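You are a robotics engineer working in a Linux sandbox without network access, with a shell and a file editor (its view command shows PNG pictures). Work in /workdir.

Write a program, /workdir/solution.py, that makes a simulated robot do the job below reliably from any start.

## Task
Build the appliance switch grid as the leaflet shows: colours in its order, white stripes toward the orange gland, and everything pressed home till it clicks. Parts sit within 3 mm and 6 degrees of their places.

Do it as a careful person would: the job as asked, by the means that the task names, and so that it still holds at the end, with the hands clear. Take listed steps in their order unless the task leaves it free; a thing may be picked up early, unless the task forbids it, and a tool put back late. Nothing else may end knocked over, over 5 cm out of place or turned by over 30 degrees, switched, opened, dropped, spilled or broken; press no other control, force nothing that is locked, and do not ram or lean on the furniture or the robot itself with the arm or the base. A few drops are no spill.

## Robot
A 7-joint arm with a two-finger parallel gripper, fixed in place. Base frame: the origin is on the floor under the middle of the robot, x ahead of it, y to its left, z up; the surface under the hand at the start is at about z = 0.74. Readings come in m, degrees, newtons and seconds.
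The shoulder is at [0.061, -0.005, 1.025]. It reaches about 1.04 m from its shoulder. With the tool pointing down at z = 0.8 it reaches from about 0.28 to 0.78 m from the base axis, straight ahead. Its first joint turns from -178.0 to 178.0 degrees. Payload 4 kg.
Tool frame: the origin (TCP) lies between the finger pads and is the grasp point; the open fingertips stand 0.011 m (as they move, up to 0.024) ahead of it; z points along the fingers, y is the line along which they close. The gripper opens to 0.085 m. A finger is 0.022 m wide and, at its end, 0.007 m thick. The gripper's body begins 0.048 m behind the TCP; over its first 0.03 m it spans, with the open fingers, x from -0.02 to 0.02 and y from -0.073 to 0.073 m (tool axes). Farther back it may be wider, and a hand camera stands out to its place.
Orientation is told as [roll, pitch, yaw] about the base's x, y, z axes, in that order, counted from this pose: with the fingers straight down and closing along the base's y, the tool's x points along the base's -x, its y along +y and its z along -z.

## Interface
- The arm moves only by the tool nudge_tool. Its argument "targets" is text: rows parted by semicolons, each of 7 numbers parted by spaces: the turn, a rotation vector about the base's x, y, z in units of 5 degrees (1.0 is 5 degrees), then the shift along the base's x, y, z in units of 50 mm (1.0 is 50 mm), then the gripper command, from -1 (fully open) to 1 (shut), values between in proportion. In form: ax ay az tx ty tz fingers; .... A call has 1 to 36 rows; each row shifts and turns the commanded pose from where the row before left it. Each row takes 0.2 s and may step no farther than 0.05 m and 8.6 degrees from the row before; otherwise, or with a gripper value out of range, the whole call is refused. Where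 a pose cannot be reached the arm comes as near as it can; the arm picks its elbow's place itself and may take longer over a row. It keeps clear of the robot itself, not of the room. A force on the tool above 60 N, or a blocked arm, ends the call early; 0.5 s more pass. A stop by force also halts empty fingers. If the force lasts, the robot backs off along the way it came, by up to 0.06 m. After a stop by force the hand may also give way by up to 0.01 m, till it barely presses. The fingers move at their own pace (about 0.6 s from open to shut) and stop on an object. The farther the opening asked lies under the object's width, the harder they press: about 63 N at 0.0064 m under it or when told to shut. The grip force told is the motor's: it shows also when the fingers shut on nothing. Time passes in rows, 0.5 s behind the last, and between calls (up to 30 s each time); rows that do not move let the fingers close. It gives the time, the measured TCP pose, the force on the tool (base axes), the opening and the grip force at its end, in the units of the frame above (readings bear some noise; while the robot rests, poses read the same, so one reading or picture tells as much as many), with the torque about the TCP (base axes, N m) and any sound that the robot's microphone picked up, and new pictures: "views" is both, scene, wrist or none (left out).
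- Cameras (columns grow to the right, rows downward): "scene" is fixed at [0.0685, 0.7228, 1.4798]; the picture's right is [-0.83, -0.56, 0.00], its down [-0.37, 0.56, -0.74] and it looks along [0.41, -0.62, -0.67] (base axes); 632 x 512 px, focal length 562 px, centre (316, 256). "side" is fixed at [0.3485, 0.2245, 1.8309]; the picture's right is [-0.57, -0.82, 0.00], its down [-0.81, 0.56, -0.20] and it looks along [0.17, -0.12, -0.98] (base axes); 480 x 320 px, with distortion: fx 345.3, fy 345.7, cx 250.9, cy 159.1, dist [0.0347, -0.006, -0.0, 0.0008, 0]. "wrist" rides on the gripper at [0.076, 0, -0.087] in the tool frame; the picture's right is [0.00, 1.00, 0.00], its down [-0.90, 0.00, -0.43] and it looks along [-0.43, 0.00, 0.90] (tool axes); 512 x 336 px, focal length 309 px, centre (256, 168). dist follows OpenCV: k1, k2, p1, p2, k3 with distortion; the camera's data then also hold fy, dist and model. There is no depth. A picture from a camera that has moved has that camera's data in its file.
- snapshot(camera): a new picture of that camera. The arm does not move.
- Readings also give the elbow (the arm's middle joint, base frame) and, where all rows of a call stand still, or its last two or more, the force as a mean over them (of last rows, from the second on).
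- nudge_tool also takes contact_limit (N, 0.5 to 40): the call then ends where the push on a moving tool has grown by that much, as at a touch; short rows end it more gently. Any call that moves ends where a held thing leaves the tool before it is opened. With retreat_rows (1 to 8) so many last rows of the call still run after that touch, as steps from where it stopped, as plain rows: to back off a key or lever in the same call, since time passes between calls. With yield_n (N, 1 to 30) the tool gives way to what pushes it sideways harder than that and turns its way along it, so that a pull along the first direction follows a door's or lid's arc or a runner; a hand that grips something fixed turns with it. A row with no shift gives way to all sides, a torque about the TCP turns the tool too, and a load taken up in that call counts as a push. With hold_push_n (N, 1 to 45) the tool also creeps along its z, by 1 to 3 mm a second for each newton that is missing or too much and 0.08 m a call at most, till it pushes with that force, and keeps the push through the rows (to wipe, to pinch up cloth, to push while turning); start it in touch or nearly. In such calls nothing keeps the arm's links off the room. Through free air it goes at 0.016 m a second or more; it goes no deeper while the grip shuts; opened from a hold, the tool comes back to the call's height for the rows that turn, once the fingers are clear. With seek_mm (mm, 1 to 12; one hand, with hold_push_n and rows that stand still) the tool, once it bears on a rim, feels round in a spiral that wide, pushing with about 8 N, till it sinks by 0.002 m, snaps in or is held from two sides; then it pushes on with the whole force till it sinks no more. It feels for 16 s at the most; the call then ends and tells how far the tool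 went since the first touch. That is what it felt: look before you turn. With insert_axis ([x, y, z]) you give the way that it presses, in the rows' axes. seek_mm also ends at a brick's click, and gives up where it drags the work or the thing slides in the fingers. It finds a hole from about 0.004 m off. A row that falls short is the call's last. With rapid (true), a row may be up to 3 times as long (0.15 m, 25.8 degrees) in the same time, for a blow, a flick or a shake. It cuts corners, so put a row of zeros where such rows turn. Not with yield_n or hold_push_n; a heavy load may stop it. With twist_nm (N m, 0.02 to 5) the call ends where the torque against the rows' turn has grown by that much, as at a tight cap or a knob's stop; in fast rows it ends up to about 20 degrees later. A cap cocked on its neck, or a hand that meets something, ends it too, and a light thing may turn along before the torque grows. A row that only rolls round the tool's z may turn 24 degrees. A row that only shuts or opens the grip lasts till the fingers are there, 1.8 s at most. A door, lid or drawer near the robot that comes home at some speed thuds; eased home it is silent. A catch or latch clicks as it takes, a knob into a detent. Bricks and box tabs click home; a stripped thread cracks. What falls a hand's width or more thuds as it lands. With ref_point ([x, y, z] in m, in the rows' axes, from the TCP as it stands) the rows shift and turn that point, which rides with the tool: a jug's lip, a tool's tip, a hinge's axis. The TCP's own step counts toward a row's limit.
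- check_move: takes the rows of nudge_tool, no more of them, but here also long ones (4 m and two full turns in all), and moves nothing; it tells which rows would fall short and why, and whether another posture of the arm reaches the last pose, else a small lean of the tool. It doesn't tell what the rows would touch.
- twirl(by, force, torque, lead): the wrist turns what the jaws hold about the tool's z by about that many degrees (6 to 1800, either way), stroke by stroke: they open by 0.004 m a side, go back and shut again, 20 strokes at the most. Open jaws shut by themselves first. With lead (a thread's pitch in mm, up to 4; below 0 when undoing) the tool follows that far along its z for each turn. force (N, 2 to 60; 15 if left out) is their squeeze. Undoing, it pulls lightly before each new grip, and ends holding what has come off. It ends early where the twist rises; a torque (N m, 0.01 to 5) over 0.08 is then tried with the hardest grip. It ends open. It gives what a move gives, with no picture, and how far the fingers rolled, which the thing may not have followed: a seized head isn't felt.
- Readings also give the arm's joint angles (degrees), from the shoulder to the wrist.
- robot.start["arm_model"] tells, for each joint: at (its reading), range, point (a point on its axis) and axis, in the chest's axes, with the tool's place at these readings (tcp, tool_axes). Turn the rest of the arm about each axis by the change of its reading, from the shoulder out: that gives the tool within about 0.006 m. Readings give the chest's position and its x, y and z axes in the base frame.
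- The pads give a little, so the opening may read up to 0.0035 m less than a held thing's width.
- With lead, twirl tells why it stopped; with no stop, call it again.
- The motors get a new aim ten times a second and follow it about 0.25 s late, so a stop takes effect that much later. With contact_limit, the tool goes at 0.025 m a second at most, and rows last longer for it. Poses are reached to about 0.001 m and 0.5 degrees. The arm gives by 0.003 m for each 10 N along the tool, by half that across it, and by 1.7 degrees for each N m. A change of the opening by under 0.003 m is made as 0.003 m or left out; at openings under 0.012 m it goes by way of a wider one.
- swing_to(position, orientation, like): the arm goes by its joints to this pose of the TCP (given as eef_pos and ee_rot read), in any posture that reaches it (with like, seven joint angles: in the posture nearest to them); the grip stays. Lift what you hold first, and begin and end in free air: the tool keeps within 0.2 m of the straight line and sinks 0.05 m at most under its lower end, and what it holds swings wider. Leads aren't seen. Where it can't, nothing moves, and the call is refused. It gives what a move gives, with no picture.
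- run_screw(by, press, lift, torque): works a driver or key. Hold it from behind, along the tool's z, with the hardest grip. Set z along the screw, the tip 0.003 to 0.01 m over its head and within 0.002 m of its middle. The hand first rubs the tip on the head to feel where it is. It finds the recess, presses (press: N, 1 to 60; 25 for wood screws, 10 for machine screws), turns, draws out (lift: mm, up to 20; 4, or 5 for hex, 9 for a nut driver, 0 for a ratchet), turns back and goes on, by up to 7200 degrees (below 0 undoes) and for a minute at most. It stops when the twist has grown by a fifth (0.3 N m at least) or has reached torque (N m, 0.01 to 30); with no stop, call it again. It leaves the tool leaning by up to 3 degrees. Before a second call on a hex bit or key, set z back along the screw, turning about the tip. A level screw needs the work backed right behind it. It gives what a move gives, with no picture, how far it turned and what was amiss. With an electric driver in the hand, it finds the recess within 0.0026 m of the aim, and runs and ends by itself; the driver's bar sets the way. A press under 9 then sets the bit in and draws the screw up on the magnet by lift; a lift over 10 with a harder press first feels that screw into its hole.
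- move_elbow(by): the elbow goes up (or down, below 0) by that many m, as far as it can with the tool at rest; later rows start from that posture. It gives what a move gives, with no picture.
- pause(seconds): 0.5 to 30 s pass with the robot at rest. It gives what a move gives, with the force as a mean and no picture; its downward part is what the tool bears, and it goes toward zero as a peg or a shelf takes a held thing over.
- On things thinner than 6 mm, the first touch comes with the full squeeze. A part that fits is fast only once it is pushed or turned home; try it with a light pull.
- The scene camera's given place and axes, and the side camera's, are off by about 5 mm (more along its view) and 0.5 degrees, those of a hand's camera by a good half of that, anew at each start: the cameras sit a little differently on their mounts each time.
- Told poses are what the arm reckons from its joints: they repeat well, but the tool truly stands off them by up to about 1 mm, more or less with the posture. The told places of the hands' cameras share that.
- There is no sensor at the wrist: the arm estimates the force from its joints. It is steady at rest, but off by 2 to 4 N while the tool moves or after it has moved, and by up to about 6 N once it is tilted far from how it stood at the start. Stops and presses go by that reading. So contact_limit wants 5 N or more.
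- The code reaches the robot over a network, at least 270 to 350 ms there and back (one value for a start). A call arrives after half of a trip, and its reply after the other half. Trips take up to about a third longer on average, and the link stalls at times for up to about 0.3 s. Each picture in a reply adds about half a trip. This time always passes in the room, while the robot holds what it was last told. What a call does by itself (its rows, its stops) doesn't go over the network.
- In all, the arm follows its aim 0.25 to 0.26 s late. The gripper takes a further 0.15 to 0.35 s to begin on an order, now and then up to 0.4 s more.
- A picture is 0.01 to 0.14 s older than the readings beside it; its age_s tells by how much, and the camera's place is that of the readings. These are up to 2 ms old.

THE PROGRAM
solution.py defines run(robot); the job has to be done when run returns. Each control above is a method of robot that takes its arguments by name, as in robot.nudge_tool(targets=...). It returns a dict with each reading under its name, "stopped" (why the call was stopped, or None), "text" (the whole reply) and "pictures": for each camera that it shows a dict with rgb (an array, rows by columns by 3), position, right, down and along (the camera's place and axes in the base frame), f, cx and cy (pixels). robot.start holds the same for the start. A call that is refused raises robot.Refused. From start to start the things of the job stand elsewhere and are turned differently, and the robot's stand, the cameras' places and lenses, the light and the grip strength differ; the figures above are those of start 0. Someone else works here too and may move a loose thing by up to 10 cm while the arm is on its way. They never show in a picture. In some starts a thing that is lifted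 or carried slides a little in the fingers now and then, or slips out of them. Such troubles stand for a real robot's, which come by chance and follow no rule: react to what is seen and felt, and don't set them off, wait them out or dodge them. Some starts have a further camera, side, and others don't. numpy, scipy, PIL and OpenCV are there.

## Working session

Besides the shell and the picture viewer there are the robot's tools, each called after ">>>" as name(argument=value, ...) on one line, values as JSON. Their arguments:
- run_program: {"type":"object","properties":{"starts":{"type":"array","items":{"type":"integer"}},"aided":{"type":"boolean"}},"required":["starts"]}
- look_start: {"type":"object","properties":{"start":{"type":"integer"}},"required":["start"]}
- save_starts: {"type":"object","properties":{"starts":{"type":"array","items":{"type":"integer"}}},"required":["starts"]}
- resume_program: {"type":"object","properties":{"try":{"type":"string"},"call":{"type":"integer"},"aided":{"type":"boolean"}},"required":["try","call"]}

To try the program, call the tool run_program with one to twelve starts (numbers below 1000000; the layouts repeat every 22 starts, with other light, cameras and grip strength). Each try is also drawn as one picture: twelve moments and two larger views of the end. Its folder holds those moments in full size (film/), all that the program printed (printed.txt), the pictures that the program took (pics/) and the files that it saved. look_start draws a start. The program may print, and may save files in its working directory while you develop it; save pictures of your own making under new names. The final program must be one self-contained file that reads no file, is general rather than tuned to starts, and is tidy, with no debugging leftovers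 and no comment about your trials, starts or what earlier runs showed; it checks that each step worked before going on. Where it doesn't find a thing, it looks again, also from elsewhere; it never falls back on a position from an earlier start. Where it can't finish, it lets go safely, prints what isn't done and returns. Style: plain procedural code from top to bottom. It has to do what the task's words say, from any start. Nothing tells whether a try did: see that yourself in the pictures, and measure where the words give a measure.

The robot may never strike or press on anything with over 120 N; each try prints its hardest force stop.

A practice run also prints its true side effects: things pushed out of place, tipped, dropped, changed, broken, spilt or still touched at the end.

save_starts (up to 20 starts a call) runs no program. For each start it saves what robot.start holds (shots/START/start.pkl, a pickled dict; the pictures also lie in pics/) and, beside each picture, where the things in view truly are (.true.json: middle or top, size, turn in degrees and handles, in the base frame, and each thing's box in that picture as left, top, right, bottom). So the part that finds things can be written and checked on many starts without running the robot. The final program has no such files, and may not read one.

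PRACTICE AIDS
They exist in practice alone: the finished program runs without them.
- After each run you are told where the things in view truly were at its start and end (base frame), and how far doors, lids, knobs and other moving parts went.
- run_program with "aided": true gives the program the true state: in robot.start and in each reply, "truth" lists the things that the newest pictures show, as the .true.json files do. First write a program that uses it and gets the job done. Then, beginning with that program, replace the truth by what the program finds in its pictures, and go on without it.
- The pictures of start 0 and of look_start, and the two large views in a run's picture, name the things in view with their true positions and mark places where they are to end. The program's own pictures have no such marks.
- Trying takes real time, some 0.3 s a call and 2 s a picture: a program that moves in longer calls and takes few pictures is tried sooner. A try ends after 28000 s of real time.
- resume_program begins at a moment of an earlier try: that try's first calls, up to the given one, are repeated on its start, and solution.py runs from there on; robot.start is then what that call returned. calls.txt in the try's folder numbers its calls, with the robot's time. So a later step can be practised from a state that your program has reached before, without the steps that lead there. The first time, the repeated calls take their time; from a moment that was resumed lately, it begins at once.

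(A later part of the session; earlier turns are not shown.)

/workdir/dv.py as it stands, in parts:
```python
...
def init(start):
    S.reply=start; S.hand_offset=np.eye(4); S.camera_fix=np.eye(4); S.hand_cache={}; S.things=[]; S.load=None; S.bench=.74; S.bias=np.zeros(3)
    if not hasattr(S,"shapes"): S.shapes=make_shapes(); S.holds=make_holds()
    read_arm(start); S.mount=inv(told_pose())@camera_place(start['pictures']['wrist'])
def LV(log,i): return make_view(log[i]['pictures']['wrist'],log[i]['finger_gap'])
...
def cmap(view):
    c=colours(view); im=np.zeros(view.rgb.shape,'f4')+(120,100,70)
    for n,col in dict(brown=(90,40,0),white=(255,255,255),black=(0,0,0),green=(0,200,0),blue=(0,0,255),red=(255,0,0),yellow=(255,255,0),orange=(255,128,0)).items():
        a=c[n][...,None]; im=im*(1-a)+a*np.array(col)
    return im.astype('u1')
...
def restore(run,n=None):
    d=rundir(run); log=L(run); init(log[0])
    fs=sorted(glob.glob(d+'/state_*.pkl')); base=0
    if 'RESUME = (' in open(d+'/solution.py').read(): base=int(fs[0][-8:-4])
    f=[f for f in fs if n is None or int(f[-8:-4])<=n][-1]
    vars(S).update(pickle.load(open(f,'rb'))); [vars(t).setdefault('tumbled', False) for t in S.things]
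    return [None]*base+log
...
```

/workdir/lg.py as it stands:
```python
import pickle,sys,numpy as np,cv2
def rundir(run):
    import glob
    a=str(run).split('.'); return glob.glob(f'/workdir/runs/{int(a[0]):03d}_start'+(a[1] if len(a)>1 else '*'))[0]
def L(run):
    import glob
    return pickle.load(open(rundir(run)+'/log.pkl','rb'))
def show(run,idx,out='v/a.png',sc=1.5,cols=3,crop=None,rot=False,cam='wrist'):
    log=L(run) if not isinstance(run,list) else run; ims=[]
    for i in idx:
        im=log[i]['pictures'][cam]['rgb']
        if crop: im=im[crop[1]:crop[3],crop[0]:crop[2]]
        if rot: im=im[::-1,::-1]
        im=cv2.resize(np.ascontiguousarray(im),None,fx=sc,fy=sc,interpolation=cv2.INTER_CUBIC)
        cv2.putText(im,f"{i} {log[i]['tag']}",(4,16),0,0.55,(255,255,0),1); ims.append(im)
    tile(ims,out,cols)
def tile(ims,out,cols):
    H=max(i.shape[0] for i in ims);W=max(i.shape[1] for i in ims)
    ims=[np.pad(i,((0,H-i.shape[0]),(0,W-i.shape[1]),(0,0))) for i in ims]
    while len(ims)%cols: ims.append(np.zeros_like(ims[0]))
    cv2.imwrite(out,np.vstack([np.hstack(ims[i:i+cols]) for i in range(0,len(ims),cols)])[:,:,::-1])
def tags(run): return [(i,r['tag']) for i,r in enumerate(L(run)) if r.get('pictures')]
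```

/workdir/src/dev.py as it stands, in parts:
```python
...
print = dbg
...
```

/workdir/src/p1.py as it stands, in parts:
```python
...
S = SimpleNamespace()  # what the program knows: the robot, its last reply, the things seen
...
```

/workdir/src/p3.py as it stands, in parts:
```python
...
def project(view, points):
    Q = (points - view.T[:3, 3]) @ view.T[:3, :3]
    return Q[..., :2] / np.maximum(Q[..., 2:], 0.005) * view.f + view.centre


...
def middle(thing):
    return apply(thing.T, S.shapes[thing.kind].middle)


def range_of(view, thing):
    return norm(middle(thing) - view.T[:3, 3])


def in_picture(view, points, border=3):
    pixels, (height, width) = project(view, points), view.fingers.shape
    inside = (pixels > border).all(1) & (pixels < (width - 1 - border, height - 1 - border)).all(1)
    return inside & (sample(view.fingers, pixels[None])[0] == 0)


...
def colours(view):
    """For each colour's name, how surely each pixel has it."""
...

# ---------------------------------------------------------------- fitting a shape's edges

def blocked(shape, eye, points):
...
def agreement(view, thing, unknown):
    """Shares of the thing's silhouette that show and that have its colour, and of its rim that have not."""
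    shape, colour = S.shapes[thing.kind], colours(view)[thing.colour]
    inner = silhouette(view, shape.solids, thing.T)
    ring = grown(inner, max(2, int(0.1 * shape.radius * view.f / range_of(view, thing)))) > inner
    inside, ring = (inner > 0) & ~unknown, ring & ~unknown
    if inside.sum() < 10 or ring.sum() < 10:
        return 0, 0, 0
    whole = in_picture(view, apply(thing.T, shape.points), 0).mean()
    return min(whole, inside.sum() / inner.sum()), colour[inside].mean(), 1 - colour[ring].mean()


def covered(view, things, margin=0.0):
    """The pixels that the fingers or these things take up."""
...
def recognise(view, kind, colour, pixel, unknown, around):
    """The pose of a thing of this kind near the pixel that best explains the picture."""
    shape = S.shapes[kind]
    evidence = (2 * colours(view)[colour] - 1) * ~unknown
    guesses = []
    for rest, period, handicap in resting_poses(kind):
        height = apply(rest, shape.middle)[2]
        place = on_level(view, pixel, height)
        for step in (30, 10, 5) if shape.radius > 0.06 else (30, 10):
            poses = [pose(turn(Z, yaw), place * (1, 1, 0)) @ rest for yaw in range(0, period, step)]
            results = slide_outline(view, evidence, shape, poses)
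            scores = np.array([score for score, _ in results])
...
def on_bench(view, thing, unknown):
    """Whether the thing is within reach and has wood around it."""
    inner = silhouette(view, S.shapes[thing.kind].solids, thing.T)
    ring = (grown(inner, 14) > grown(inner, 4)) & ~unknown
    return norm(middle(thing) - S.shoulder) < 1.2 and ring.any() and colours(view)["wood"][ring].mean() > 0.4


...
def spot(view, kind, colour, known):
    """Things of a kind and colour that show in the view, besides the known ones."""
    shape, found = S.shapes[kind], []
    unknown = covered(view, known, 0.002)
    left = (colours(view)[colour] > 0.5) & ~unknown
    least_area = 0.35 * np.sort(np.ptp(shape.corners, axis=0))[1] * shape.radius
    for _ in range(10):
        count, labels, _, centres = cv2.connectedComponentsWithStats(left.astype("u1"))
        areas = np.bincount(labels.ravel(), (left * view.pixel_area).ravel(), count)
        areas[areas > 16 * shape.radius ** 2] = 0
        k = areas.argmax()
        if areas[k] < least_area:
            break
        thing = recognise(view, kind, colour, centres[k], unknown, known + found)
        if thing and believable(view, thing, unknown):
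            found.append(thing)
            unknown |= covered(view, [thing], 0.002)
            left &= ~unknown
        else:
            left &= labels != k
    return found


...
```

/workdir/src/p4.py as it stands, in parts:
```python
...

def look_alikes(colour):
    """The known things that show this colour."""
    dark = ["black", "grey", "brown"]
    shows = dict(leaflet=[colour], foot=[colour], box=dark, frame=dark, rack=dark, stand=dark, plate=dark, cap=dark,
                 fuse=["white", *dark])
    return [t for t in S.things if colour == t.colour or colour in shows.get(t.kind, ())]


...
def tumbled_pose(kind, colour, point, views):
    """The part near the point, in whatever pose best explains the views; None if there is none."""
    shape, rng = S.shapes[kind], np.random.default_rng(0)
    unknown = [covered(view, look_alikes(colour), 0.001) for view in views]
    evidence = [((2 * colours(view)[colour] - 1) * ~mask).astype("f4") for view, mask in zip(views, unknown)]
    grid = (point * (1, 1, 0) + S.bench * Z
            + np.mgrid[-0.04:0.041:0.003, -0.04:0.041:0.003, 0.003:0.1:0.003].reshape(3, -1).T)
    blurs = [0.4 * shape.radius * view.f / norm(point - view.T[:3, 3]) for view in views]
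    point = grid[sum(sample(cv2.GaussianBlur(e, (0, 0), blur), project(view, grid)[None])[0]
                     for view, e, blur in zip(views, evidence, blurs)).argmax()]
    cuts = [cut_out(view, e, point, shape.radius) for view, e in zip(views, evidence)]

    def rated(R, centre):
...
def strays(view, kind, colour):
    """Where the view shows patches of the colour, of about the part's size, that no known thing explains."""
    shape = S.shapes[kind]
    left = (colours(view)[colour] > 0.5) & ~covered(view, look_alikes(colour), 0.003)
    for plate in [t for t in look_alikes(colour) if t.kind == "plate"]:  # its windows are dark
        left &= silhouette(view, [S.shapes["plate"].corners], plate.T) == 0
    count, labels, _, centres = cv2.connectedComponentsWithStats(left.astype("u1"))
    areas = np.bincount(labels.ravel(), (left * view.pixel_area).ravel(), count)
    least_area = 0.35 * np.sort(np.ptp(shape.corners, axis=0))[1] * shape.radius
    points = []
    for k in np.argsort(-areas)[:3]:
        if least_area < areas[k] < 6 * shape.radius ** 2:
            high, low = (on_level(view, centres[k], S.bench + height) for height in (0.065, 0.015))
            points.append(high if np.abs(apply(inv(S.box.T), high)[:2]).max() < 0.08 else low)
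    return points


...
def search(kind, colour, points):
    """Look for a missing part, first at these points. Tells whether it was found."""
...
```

```bash
cd /workdir; ./sm.sh 27 | cut -c1-900; sed -n 1,16p runs/027_start0/moves.txt | cut -c1-200; cat > t.py <<'E'
from dv import *
log=restore('27',450)
p=np.array([.648,-.117,.753]); ims=[]
for i,r in enumerate(log):
    if r and r.get('pictures') and i>455:
        v=LV(log,i)
        if in_picture(v,p[None],8)[0] and len(ims)<12:
            x,y=project(v,p).astype(int); f=lambda a:cv2.resize(np.pad(a,((40,40),(40,40),(0,0)))[y:y+80,x:x+80],None,fx=2.6,fy=2.6,interpolation=cv2.INTER_CUBIC)
            im=f(v.rgb.astype('u1')); cv2.putText(im,f'{i} {norm(p-v.T[:3,3]):.2f}',(2,14),0,.5,(255,255,0)); ims.append(np.vstack([im,f(cmap(v))]))
tile(ims,'v/a.png',6)
E
python3 t.py
```

```text
[450] #12 t1004 >brown fuse .67 -0.18 .75 t0 m0 g6 0 .43 final
[462] The brown fuse slipped out of the fingers. |tumbled fuse [0.68 -0.14 0.74] -0.12 0.85 [-0.04 -0.73 0.68] |tumbled fuse [0.58 0.17 0.84] -0.35 0.36 [-0.28 -0.21 -0.94] |tumbled fuse [0.64 0.4 0.74] 0.47 0.36 [-0.6 0.75 0.26] |tumbled fuse [0.69 -0.69 0.84] 0.09 0.43 [0.25 0.29 -0.92] |tumbled fuse [0.73 -0.68 0.84] 0.45 0.53 [-0.01 0.02 1. ] >brown fuse .67 -0.27 .75 t0 m0 g6 5 .48 final |touch -0.7 ok
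[593] #13 t1372 |tumbled fuse [0.63 0.4 0.74] 0.16 0.39 [0.69 0.71 -0.13] |tumbled fuse [0.59 0.18 0.84] -0.35 0.36 [-0.29 0.14 0.95] |tumbled fuse [0.67 -0.15 0.75] -0.76 0.24 [0.84 0.54 -0.06] |tumbled fuse [0.72 0.72 0.84] 0.43 0.53 [-0. 0.54 0.84] |tumbled fuse [0.7 -0.7 0.84] 0.23 0.48 [0.26 -0.31 0.92] |tumbled fuse [0.73 -0.68 0.84] 0.43 0.55 [-0.02 -0.04 1. ] >plate .55 .42 .77 t0 m1.83 g61 0 1.13 .34 .44 .74 0 0 |tumbled fuse [0.58 0.42 0.76] 0.58 0.36 [0.06 0.67 -0.74] |tumbled fuse [0.53 0.42 0.75] 0.4 0.72 [-0.93 -0.36 0.12] |tumbled fuse [0.6 0.46 0.75] 0.62 0.57 [0.92 0.35 -0.14] |tumbled fuse [0.67 -0.14 0.74] -0.53 0.97 [0.42 -0.17 -0.89] |tumbled fuse [0.59 0.17 0.84] -0.35 0.38 [-0.2 0.33 -0.92] |tumbled fuse [0.72 0.72 0.84] 0.38 0.55 [-0.32 -0.08 0.94]
[839] Stopped: a brown fuse cannot be found. Not fitted: brown fuse, black fuse, red fuse, black cap, black cap, black cap, black cap, white plate.
[840] real time 960 in calls 852 pictures 147
451 send<travel<view_from<view_of<look_at<choose  1015.6 [0.6525, -0.1771, 0.8316] [-0.4, 15.7, 163.3] F [0.1, 1.5, -0.2] g 0.0352 0.1 q [-14, 43, 3, 85, -5, 35, 4] 
452 send<set_opening<view_from<view_of<look_at<choose  1017.3 [0.6527, -0.177, 0.8319] [-0.3, 15.7, 163.3] F [0.1, 1.57, -0.18] g 0.0851 0.1 q [-14, 43, 3, 85, -5, 35, 4] 
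453 take_view<view_from<view_of<look_at<choose  1017.3 [0.6527, -0.177, 0.8319] [-0.3, 15.7, 163.3] F [0.0, 1.5, -0.3] g 0.0851 0.1 q [-14, 43, 3, 85, -5, 35, 4] ['taken']
454 send<travel<pick_up  1024.6 [0.6698, -0.182, 0.8247] [0.2, 0.0, 164.8] F [-0.5, 1.2, -0.4] g 0.0163 0.0 q [-14, 55, 4, 58, -4, 66, 3] 
455 take_view<pick_up  1024.6 [0.6698, -0.182, 0.8247] [0.2, 0.0, 164.8] F [-0.5, 1.2, -0.4] g 0.0163 0.0 q [-14, 55, 4, 58, -4, 66, 3] ['taken']
456 send<pick_up  1026.5 [0.6703, -0.1812, 0.8096] [-0.1, -0.3, 165.3] F [-1.0, 1.8, -0.3] g 0.0163 0.0 q [-14, 57, 4, 58, -4, 65, 4] 
457 send<pick_up {'contact_limit': 8} 1029.0 [0.6698, -0.1813, 0.7797] [-0.1, -0.4, 165.3] F [1.3, 1.6, -0.3] g 0.0163 0.0 q [-14, 59, 4, 59, -4, 61, 4] 
458 send<set_opening<pick_up  1030.7 [0.6697, -0.1812, 0.7795] [-0.1, -0.3, 165.3] F [1.45, 1.35, -0.38] g 0.0061 60.8 q [-14, 59, 4, 59, -4, 61, 4] 
459 send<lift<pick_up  1032.0 [0.6696, -0.1813, 0.8291] [-0.1, -0.4, 165.3] F [0.2, 2.0, 0.0] g 0.0061 61.2 q [-14, 55, 4, 57, -4, 67, 4] 
462 send<travel<aim_at<thread<fit_in  1037.6 [0.6467, -0.117, 0.849] [-0.2, -0.2, -142.5] F [-0.43, 1.66, -0.39] g 0.0 50.5 q [-15, 49, -7, 67, 6, 63, 44] 
463 send<find_dropped  1038.9 [0.6458, -0.1168, 0.9088] [-0.2, -0.1, -142.5] F [0.9, 2.5, -0.9] g 0.0 50.5 q [-15, 46, -8, 62, 6, 71, 45] 
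464 send<travel<view_from<views_over<search<find_dropp  1043.0 [0.657, -0.178, 0.9427] [0.3, 15.4, 163.8] F [0.1, 1.6, -0.3] g 0.0 50.3 q [-14, 36, 4, 76, -3, 51, 2] 
465 send<set_opening<view_from<views_over<search<find_  1044.8 [0.6573, -0.1782, 0.9427] [0.3, 15.4, 163.8] F [0.17, 1.44, 0.37] g 0.0851 0.1 q [-14, 36, 4, 76, -3, 51, 2] 
466 take_view<view_from<views_over<search<find_dropped  1044.8 [0.6573, -0.1782, 0.9427] [0.3, 15.4, 163.8] F [0.1, 1.3, 0.4] g 0.0851 0.1 q [-14, 36, 4, 76, -3, 51, 2] ['taken']
467 send<travel<view_from<views_over<search<find_dropp  1047.6 [0.6256, -0.0972, 0.9428] [-0.4, 15.5, 169.8] F [0.6, 1.3, -0.8] g 0.0851 0.0 q [-8, 30, 2, 87, -2, 46, 1] 
468 take_view<view_from<views_over<search<find_dropped  1047.6 [0.6256, -0.0972, 0.9428] [-0.4, 15.5, 169.8] F [0.6, 1.3, -0.8] g 0.0851 0.0 q [-8, 30, 2, 87, -2, 46, 1] ['taken']
```

View /workdir/v/a.png

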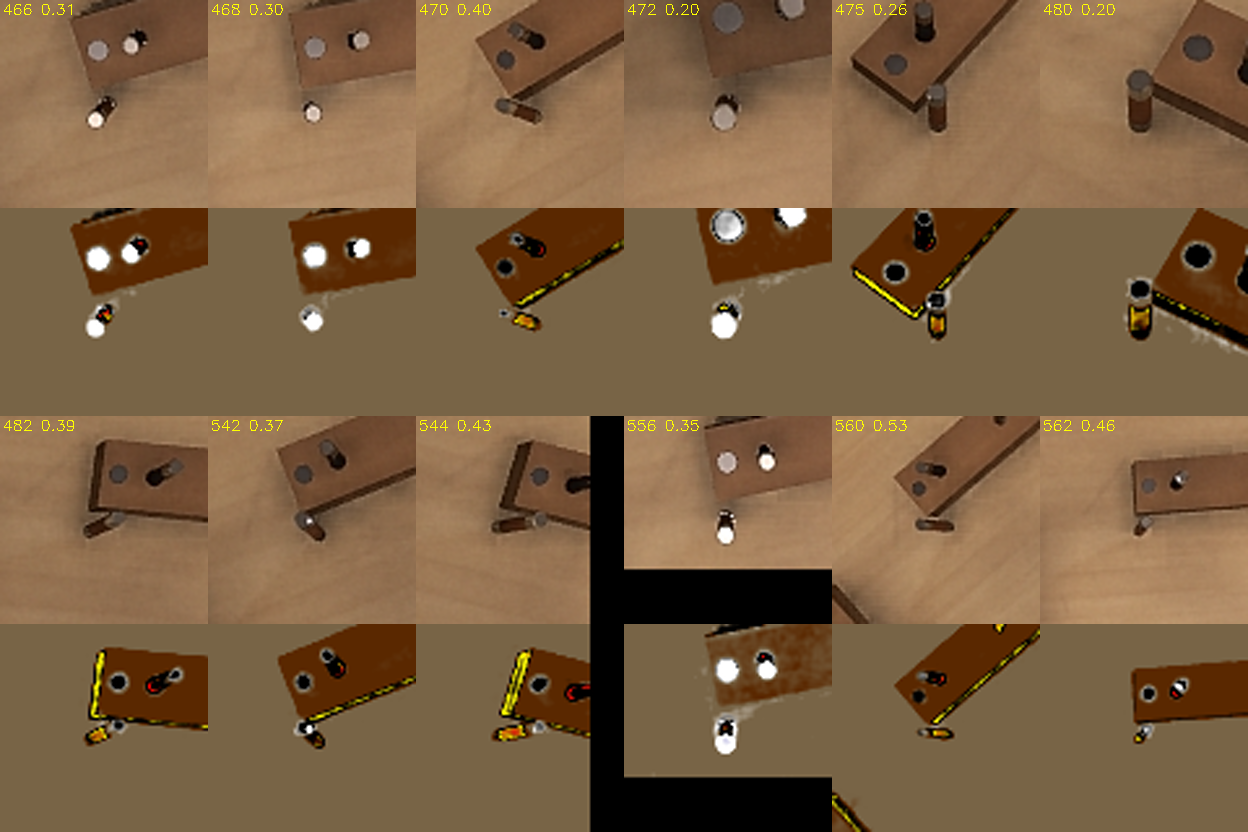

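```bash
cd /workdir && cat > ed.py <<'E'
def sub(p,a,b,n=1):
    p=f'/workdir/src/{p}.py'; s=open(p).read(); assert s.count(a)==n,(p,a,s.count(a)); open(p,'w').write(s.replace(a,b))
E
python3 - <<'E'
from ed import sub
sub('p3','''# ---------------------------------------------------------------- fitting a shape's edges
''','''def likeness(view, kind, colour):
    """How surely each pixel may show such a part. A fuse, with its metal ends, is anything but wood."""
    return 1 - colours(view)["wood"] if kind == "fuse" else colours(view)[colour]


# ---------------------------------------------------------------- fitting a shape's edges
''')
sub('p3','shape, colour = S.shapes[thing.kind], colours(view)[thing.colour]','shape, colour = S.shapes[thing.kind], likeness(view, thing.kind, thing.colour)')
sub('p3','evidence = (2 * colours(view)[colour] - 1) * ~unknown','evidence = (2 * likeness(view, kind, colour) - 1) * ~unknown')
sub('p3','left = (colours(view)[colour] > 0.5) & ~unknown','left = (likeness(view, kind, colour) > 0.5) & ~unknown')
sub('p4','''    unknown = [covered(view, look_alikes(colour), 0.001) for view in views]
    evidence = [((2 * colours(view)[colour] - 1) * ~mask)''','''    unknown = [covered(view, look_alikes(kind, colour), 0.001) for view in views]
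    evidence = [((2 * likeness(view, kind, colour) - 1) * ~mask)''')
sub('p4','''    left = (colours(view)[colour] > 0.5) & ~covered(view, look_alikes(colour), 0.003)
    for plate in [t for t in look_alikes(colour) if''','''    left = (likeness(view, kind, colour) > 0.5) & ~covered(view, look_alikes(kind, colour), 0.003)
    for plate in [t for t in look_alikes(kind, colour) if''')
sub('p4','''def look_alikes(colour):
    """The known things that show this colour."""''','''def look_alikes(kind, colour):
    """The known things whose colours can pass for such a part's."""''')
sub('p4','''if colour == t.colour or colour in shows.get(t.kind, ())]''','''if kind == "fuse" or colour == t.colour or colour in shows.get(t.kind, ())]''')
E
cat > t.py <<'E'
from dv import *
import dv
log=restore('27',450)
S.things=[t for t in S.things if not(t.kind=='fuse' and abs(t.T[1,3]+.182)<.01)]
p=np.array([.648,-.117,.753]); 
def believable(view,thing,unknown):
    if thing.merit>.9 and thing.shown>.4: print('   ',i,middle(thing).round(3),'REAL' if norm(middle(thing)-p)<.02 else '',np.round([range_of(view,thing),thing.T[2,2],thing.shown,thing.filled,thing.framed,thing.support,thing.merit],2),on_bench(view,thing,unknown))
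    return False
dv.believable=believable; t0=time.time(); n=0
for i,r in enumerate(log[:580]):
    if r and r.get('pictures') and i>463:
        v=LV(log,i); n+=1
        if in_picture(v,p[None],8)[0]: print(i,'in view',round(norm(p-v.T[:3,3]),2))
        spot(v,'fuse','brown',S.things)
print((time.time()-t0)/n)
E
python3 t.py
```

```text
466 in view 0.31
    466 [ 0.647 -0.115  0.753] REAL [0.31 1.   1.   0.73 0.9  0.84 1.42] True
468 in view 0.3
    468 [ 0.646 -0.116  0.753] REAL [0.3  1.   1.   0.77 0.9  0.68 1.3 ] True
470 in view 0.4
    470 [ 0.647 -0.115  0.753] REAL [0.4  1.   0.94 0.47 1.   0.89 1.31] True
472 in view 0.2
    472 [ 0.647 -0.115  0.753] REAL [0.2  1.   1.   0.77 0.9  0.71 1.33] True
475 in view 0.26
    475 [ 0.829 -0.262  0.743]  [0.42 0.   0.58 0.6  0.96 0.56 1.12] True
    475 [ 0.648 -0.117  0.753] REAL [0.26 1.   0.71 0.65 0.96 0.88 1.44] True
480 in view 0.2
    480 [ 0.648 -0.116  0.753] REAL [0.2  1.   0.76 0.61 0.98 0.82 1.36] True
482 in view 0.39
    482 [0.604 0.207 0.753]  [0.39 1.   1.   0.47 0.93 0.55 0.9 ] True
    482 [ 0.652 -0.125  0.743] REAL [0.41 0.   0.59 0.55 0.99 0.83 1.37] True
    484 [0.598 0.358 0.743]  [0.25 0.   0.44 0.85 0.55 0.62 1.02] True
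    492 [0.502 0.36  0.743]  [0.35 0.   0.68 0.88 0.48 0.64 1.  ] True
    492 [0.528 0.361 0.743]  [0.35 0.   0.5  0.91 0.79 0.71 1.41] True
    492 [0.619 0.37  0.743]  [0.36 0.   0.47 0.69 0.86 0.59 1.14] True
    494 [0.167 0.478 0.743]  [0.48 0.   0.87 0.92 0.5  0.55 0.98] True
    494 [0.188 0.502 0.743]  [0.48 0.   0.56 0.73 0.74 0.61 1.07] True
    505 [0.494 0.426 0.743]  [0.24 0.   0.75 0.85 0.73 0.65 1.23] True
    505 [0.495 0.462 0.743]  [0.26 0.   0.62 0.81 0.76 0.42 0.99] True
    522 [ 0.784 -0.651  0.743]  [0.24 0.   1.   0.97 0.4  0.59 0.96] True
    530 [ 0.849 -0.651  0.743]  [0.27 0.   0.97 0.94 0.41 0.59 0.93] True
542 in view 0.37
    542 [ 0.526 -0.124  0.753]  [0.35 1.   1.   0.93 0.67 0.67 1.21] True
    542 [ 0.647 -0.115  0.753] REAL [0.37 1.   0.84 0.69 0.99 0.81 1.43] True
544 in view 0.43
    544 [0.57  0.359 0.743]  [0.43 0.   0.68 0.99 0.42 0.57 0.98] True
    544 [0.502 0.361 0.743]  [0.43 0.   0.44 0.84 0.65 0.76 1.25] True
    544 [ 0.647 -0.117  0.753] REAL [0.43 1.   0.78 0.57 1.   0.85 1.37] True
    546 [0.616 0.376 0.743]  [0.42 0.   0.63 0.89 0.79 0.77 1.46] False
    548 [0.617 0.449 0.743]  [0.44 0.   0.59 0.88 0.89 0.7  1.47] False
    550 [0.528 0.464 0.743]  [0.35 0.   0.62 0.69 1.   0.75 1.44] True
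    550 [0.527 0.465 0.743]  [0.35 0.   0.49 0.84 0.95 0.87 1.66] False
    552 [0.632 0.395 0.743]  [0.37 0.   0.71 0.85 0.4  0.67 0.92] True
556 in view 0.35
    556 [ 0.647 -0.115  0.753] REAL [0.35 1.   1.   0.93 0.75 0.8  1.44] True
    558 [ 1.071 -0.184  0.743]  [0.56 0.   0.94 0.83 0.5  0.81 1.14] True
560 in view 0.53
    560 [ 0.648 -0.115  0.753] REAL [0.53 1.   0.96 0.51 1.   0.85 1.31] True
562 in view 0.46
    562 [ 0.526 -0.118  0.753]  [0.46 1.   1.   0.87 0.76 0.57 1.15] True
    562 [ 0.647 -0.116  0.753] REAL [0.46 1.   0.9  0.7  0.99 0.89 1.53] True
    562 [0.604 0.205 0.753]  [0.51 1.   1.   0.39 0.98 0.59 0.91] True
    566 [1.08  0.382 0.743]  [0.7  0.   0.71 0.92 0.3  0.77 0.99] True
    566 [0.794 0.23  0.743]  [0.56 0.   0.89 0.98 0.49 0.46 0.93] True
    566 [0.527 0.375 0.743]  [0.45 0.   0.49 0.91 0.74 0.77 1.42] True
    566 [0.528 0.464 0.743]  [0.45 0.   0.44 0.89 0.84 0.87 1.6 ] False
    566 [0.527 0.377 0.743]  [0.45 0.   0.42 0.95 0.69 0.7  1.34] True
    568 [0.882 0.235 0.743]  [0.5  0.   0.9  0.97 0.68 0.42 1.06] True
    568 [0.888 0.673 0.743]  [0.64 0.   1.   0.59 0.82 0.62 1.04] True
    568 [0.609 0.221 0.753]  [0.45 1.   1.   0.45 0.9  0.7  0.99] True
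    570 [0.638 0.4   0.743]  [0.56 0.   0.94 0.84 0.61 0.61 1.05] True
572 in view 0.44
    572 [ 0.688 -0.216  0.743]  [0.46 0.   0.6  0.61 0.75 0.62 0.97] True
    572 [ 0.646 -0.115  0.753] REAL [0.44 1.   1.   0.89 0.88 0.76 1.48] True
    574 [ 0.814 -0.181  0.743]  [0.5  0.   0.77 1.   0.54 0.51 1.04] True
    576 [ 1.071 -0.475  0.743]  [0.72 0.   0.84 0.77 0.63 0.86 1.26] True
    576 [ 0.512 -0.444  0.753]  [0.44 1.   1.   0.51 0.95 0.6  1.01] True
0.2730601300363955
```

```bash
cd /workdir && cat > t.py <<'E'
import re,glob
for d in sorted(glob.glob('runs/02[2-6]_start*')):
    try: M={int(l.split()[0]):l for l in open(d+'/moves.txt')}
    except: continue
    for l in open(d+'/out.txt'):
        m=re.match(r'\[(\d+)\] The (.*) slipped',l)
        if m:
            n=int(m[1]); k=n
            while k in M and 'set_opening<pick_up' not in M[k]: k-=1
            if k not in M: continue
            g=lambda i:re.search(r' (\d+\.\d) (\[.*?\])',M[i])
            print(d[5:],m[2],' | '.join(f"{M[i].split()[1][5:22]} +{float(g(i)[1])-float(g(k)[1]):.1f} {g(i)[2] if i in(k,n) else ''}" for i in range(k,n+1) if i in M))
E
python3 t.py | cut -c1-330; sed -n '/^49[0-9] /p;/^50[0-2] /p' runs/026_start9/moves.txt | cut -c1-150
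```

```text
022_start1 yellow switch set_opening<pick_ +0.0 [0.5284, 0.1296, 0.7692] | pick_up +1.3  | travel<put_down +8.5 [0.4882, 0.2732, 0.8415]
022_start1 yellow switch set_opening<pick_ +0.0 [0.4362, 0.3511, 0.7681] | pick_up +1.4  | travel<put_down +6.9 [0.4492, 0.3302, 0.8394]
024_start3 white holder set_opening<pick_ +0.0 [0.3724, -0.168, 0.7689] | pick_up +1.2  | travel<put_down +2.0 [0.372, -0.1682, 0.8187]
024_start3 white holder set_opening<pick_ +0.0 [0.4799, -0.3193, 0.7913] | pick_up +1.2  | travel<aim_at<thr +7.8 [0.5473, -0.1261, 0.8522]
024_start3 white holder set_opening<pick_ +0.0 [0.4833, -0.2669, 0.7652] | pick_up +1.4 [0.4832, -0.2669, 0.8151]
025_start3 blue switch set_opening<pick_ +0.0 [0.3124, -0.4805, 0.7691] | lift<pick_up +1.2  | travel<put_down +5.8 [0.2998, -0.4322, 0.8449]
025_start3 white holder set_opening<pick_ +0.0 [0.4111, -0.3513, 0.7684] | lift<pick_up +1.2  | travel<put_down +6.4 [0.4135, -0.3502, 0.8323]
026_start10 green switch set_opening<pick_ +0.0 [0.4059, -0.0633, 0.767] | lift<pick_up +1.2  | travel<put_down +3.9 [0.492, -0.1069, 0.8165]
026_start5 grey frame set_opening<pick_ +0.0 [0.3356, 0.1408, 0.7599] | lift<pick_up +1.3  | travel<aim_at<thr +4.2 [0.3998, 0.1067, 0.8269]
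026_start5 black cap set_opening<pick_ +0.0 [0.5838, 0.1103, 0.7726] | lift<pick_up +1.3  | travel<put_down +2.0 [0.5835, 0.1108, 0.8225]
026_start8 white holder set_opening<pick_ +0.0 [0.5637, -0.2103, 0.7703] | lift<pick_up +1.2  | travel<put_down +3.6 [0.564, -0.2097, 0.8323]
026_start8 white plate set_opening<pick_ +0.0 [0.4293, 0.4596, 0.7711] | lift<pick_up +1.3  | travel<aim_at<low +3.4 [0.4755, 0.4061, 0.8468]
490 send<set_opening<pick_up  1095.5 [0.7179, -0.2319, 0.7819] [0.0, 4.7, 165.2] F [2.27, 0.71, 1.3] g 0.006 45.2 q [-19, 64, 1, 47, -2, 63, 5] 
491 send<lift<pick_up  1096.9 [0.7175, -0.2316, 0.831] [0.0, 4.7, 165.2] F [2.0, 1.2, 1.5] g 0.006 45.2 q [-19, 61, 1, 44, -2, 69, 5] 
492 send<travel<aim_at<thread<fit_in  1101.8 [0.6654, -0.1175, 0.8639] [0.0, 4.7, 90.1] F [1.6, -0.2, -1.1] g 0.006 45.4 q [0, 50, 19, 63, -10, 66, -7
493 send<travel<aim_at<thread<fit_in  1104.9 [0.5893, 0.0441, 0.8628] [-0.2, 4.7, 89.9] F [2.6, 0.0, 1.9] g 0.006 45.5 q [18, 40, 19, 84, -9, 57, -88]
494 take_view<aim_at<thread<fit_in  1104.9 [0.5893, 0.0441, 0.8628] [-0.2, 4.7, 89.9] F [2.6, 0.0, 1.9] g 0.006 45.5 q [18, 40, 19, 84, -9, 57, -88] [
495 send<thread<fit_in  1106.5 [0.5901, 0.0444, 0.8548] [0.0, 5.2, 89.9] F [1.4, 1.5, 1.0] g 0.006 45.9 q [19, 41, 19, 84, -9, 56, -88] 
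496 send<thread<fit_in {'contact_limit': 7} 1108.3 [0.5899, 0.045, 0.8493] [0.0, 5.2, 89.9] F [1.0, -0.9, 0.7] g 0.006 45.3 q [19, 42, 19, 84, -9, 55,
497 send<thread<fit_in {'contact_limit': 14} 1110.1 [0.59, 0.0449, 0.8493] [0.0, 5.2, 89.9] F [0.7, -0.5, 1.8] g 0.006 45.3 q [19, 42, 19, 84, -9, 55,
498 send<thread<fit_in  1111.1 [0.5893, 0.0449, 0.8612] [0.0, 5.2, 89.9] F [2.6, -0.2, -0.6] g 0.006 45.3 q [19, 41, 20, 83, -9, 57, -88] 
499 send<travel<aim_at<thread<fit_in  1113.0 [0.5896, 0.0449, 0.8628] [-0.1, 5.1, 90.0] F [2.7, 0.9, 1.7] g 0.006 45.7 q [19, 41, 20, 83, -9, 57, -88]
500 take_view<aim_at<thread<fit_in  1113.0 [0.5896, 0.0449, 0.8628] [-0.1, 5.1, 90.0] F [2.7, 0.9, 1.7] g 0.006 45.7 q [19, 41, 20, 83, -9, 57, -88] [
501 send<thread<fit_in  1114.7 [0.5892, 0.0451, 0.8542] [0.2, 5.5, 90.0] F [3.1, 1.6, 0.6] g 0.006 45.0 q [19, 42, 20, 84, -9, 56, -89] 
502 send<thread<fit_in {'contact_limit': 7} 1116.3 [0.59, 0.0451, 0.8492] [0.2, 5.5, 90.0] F [0.9, 1.1, 2.7] g 0.006 45.7 q [19, 42, 20, 84, -9, 56, -
```

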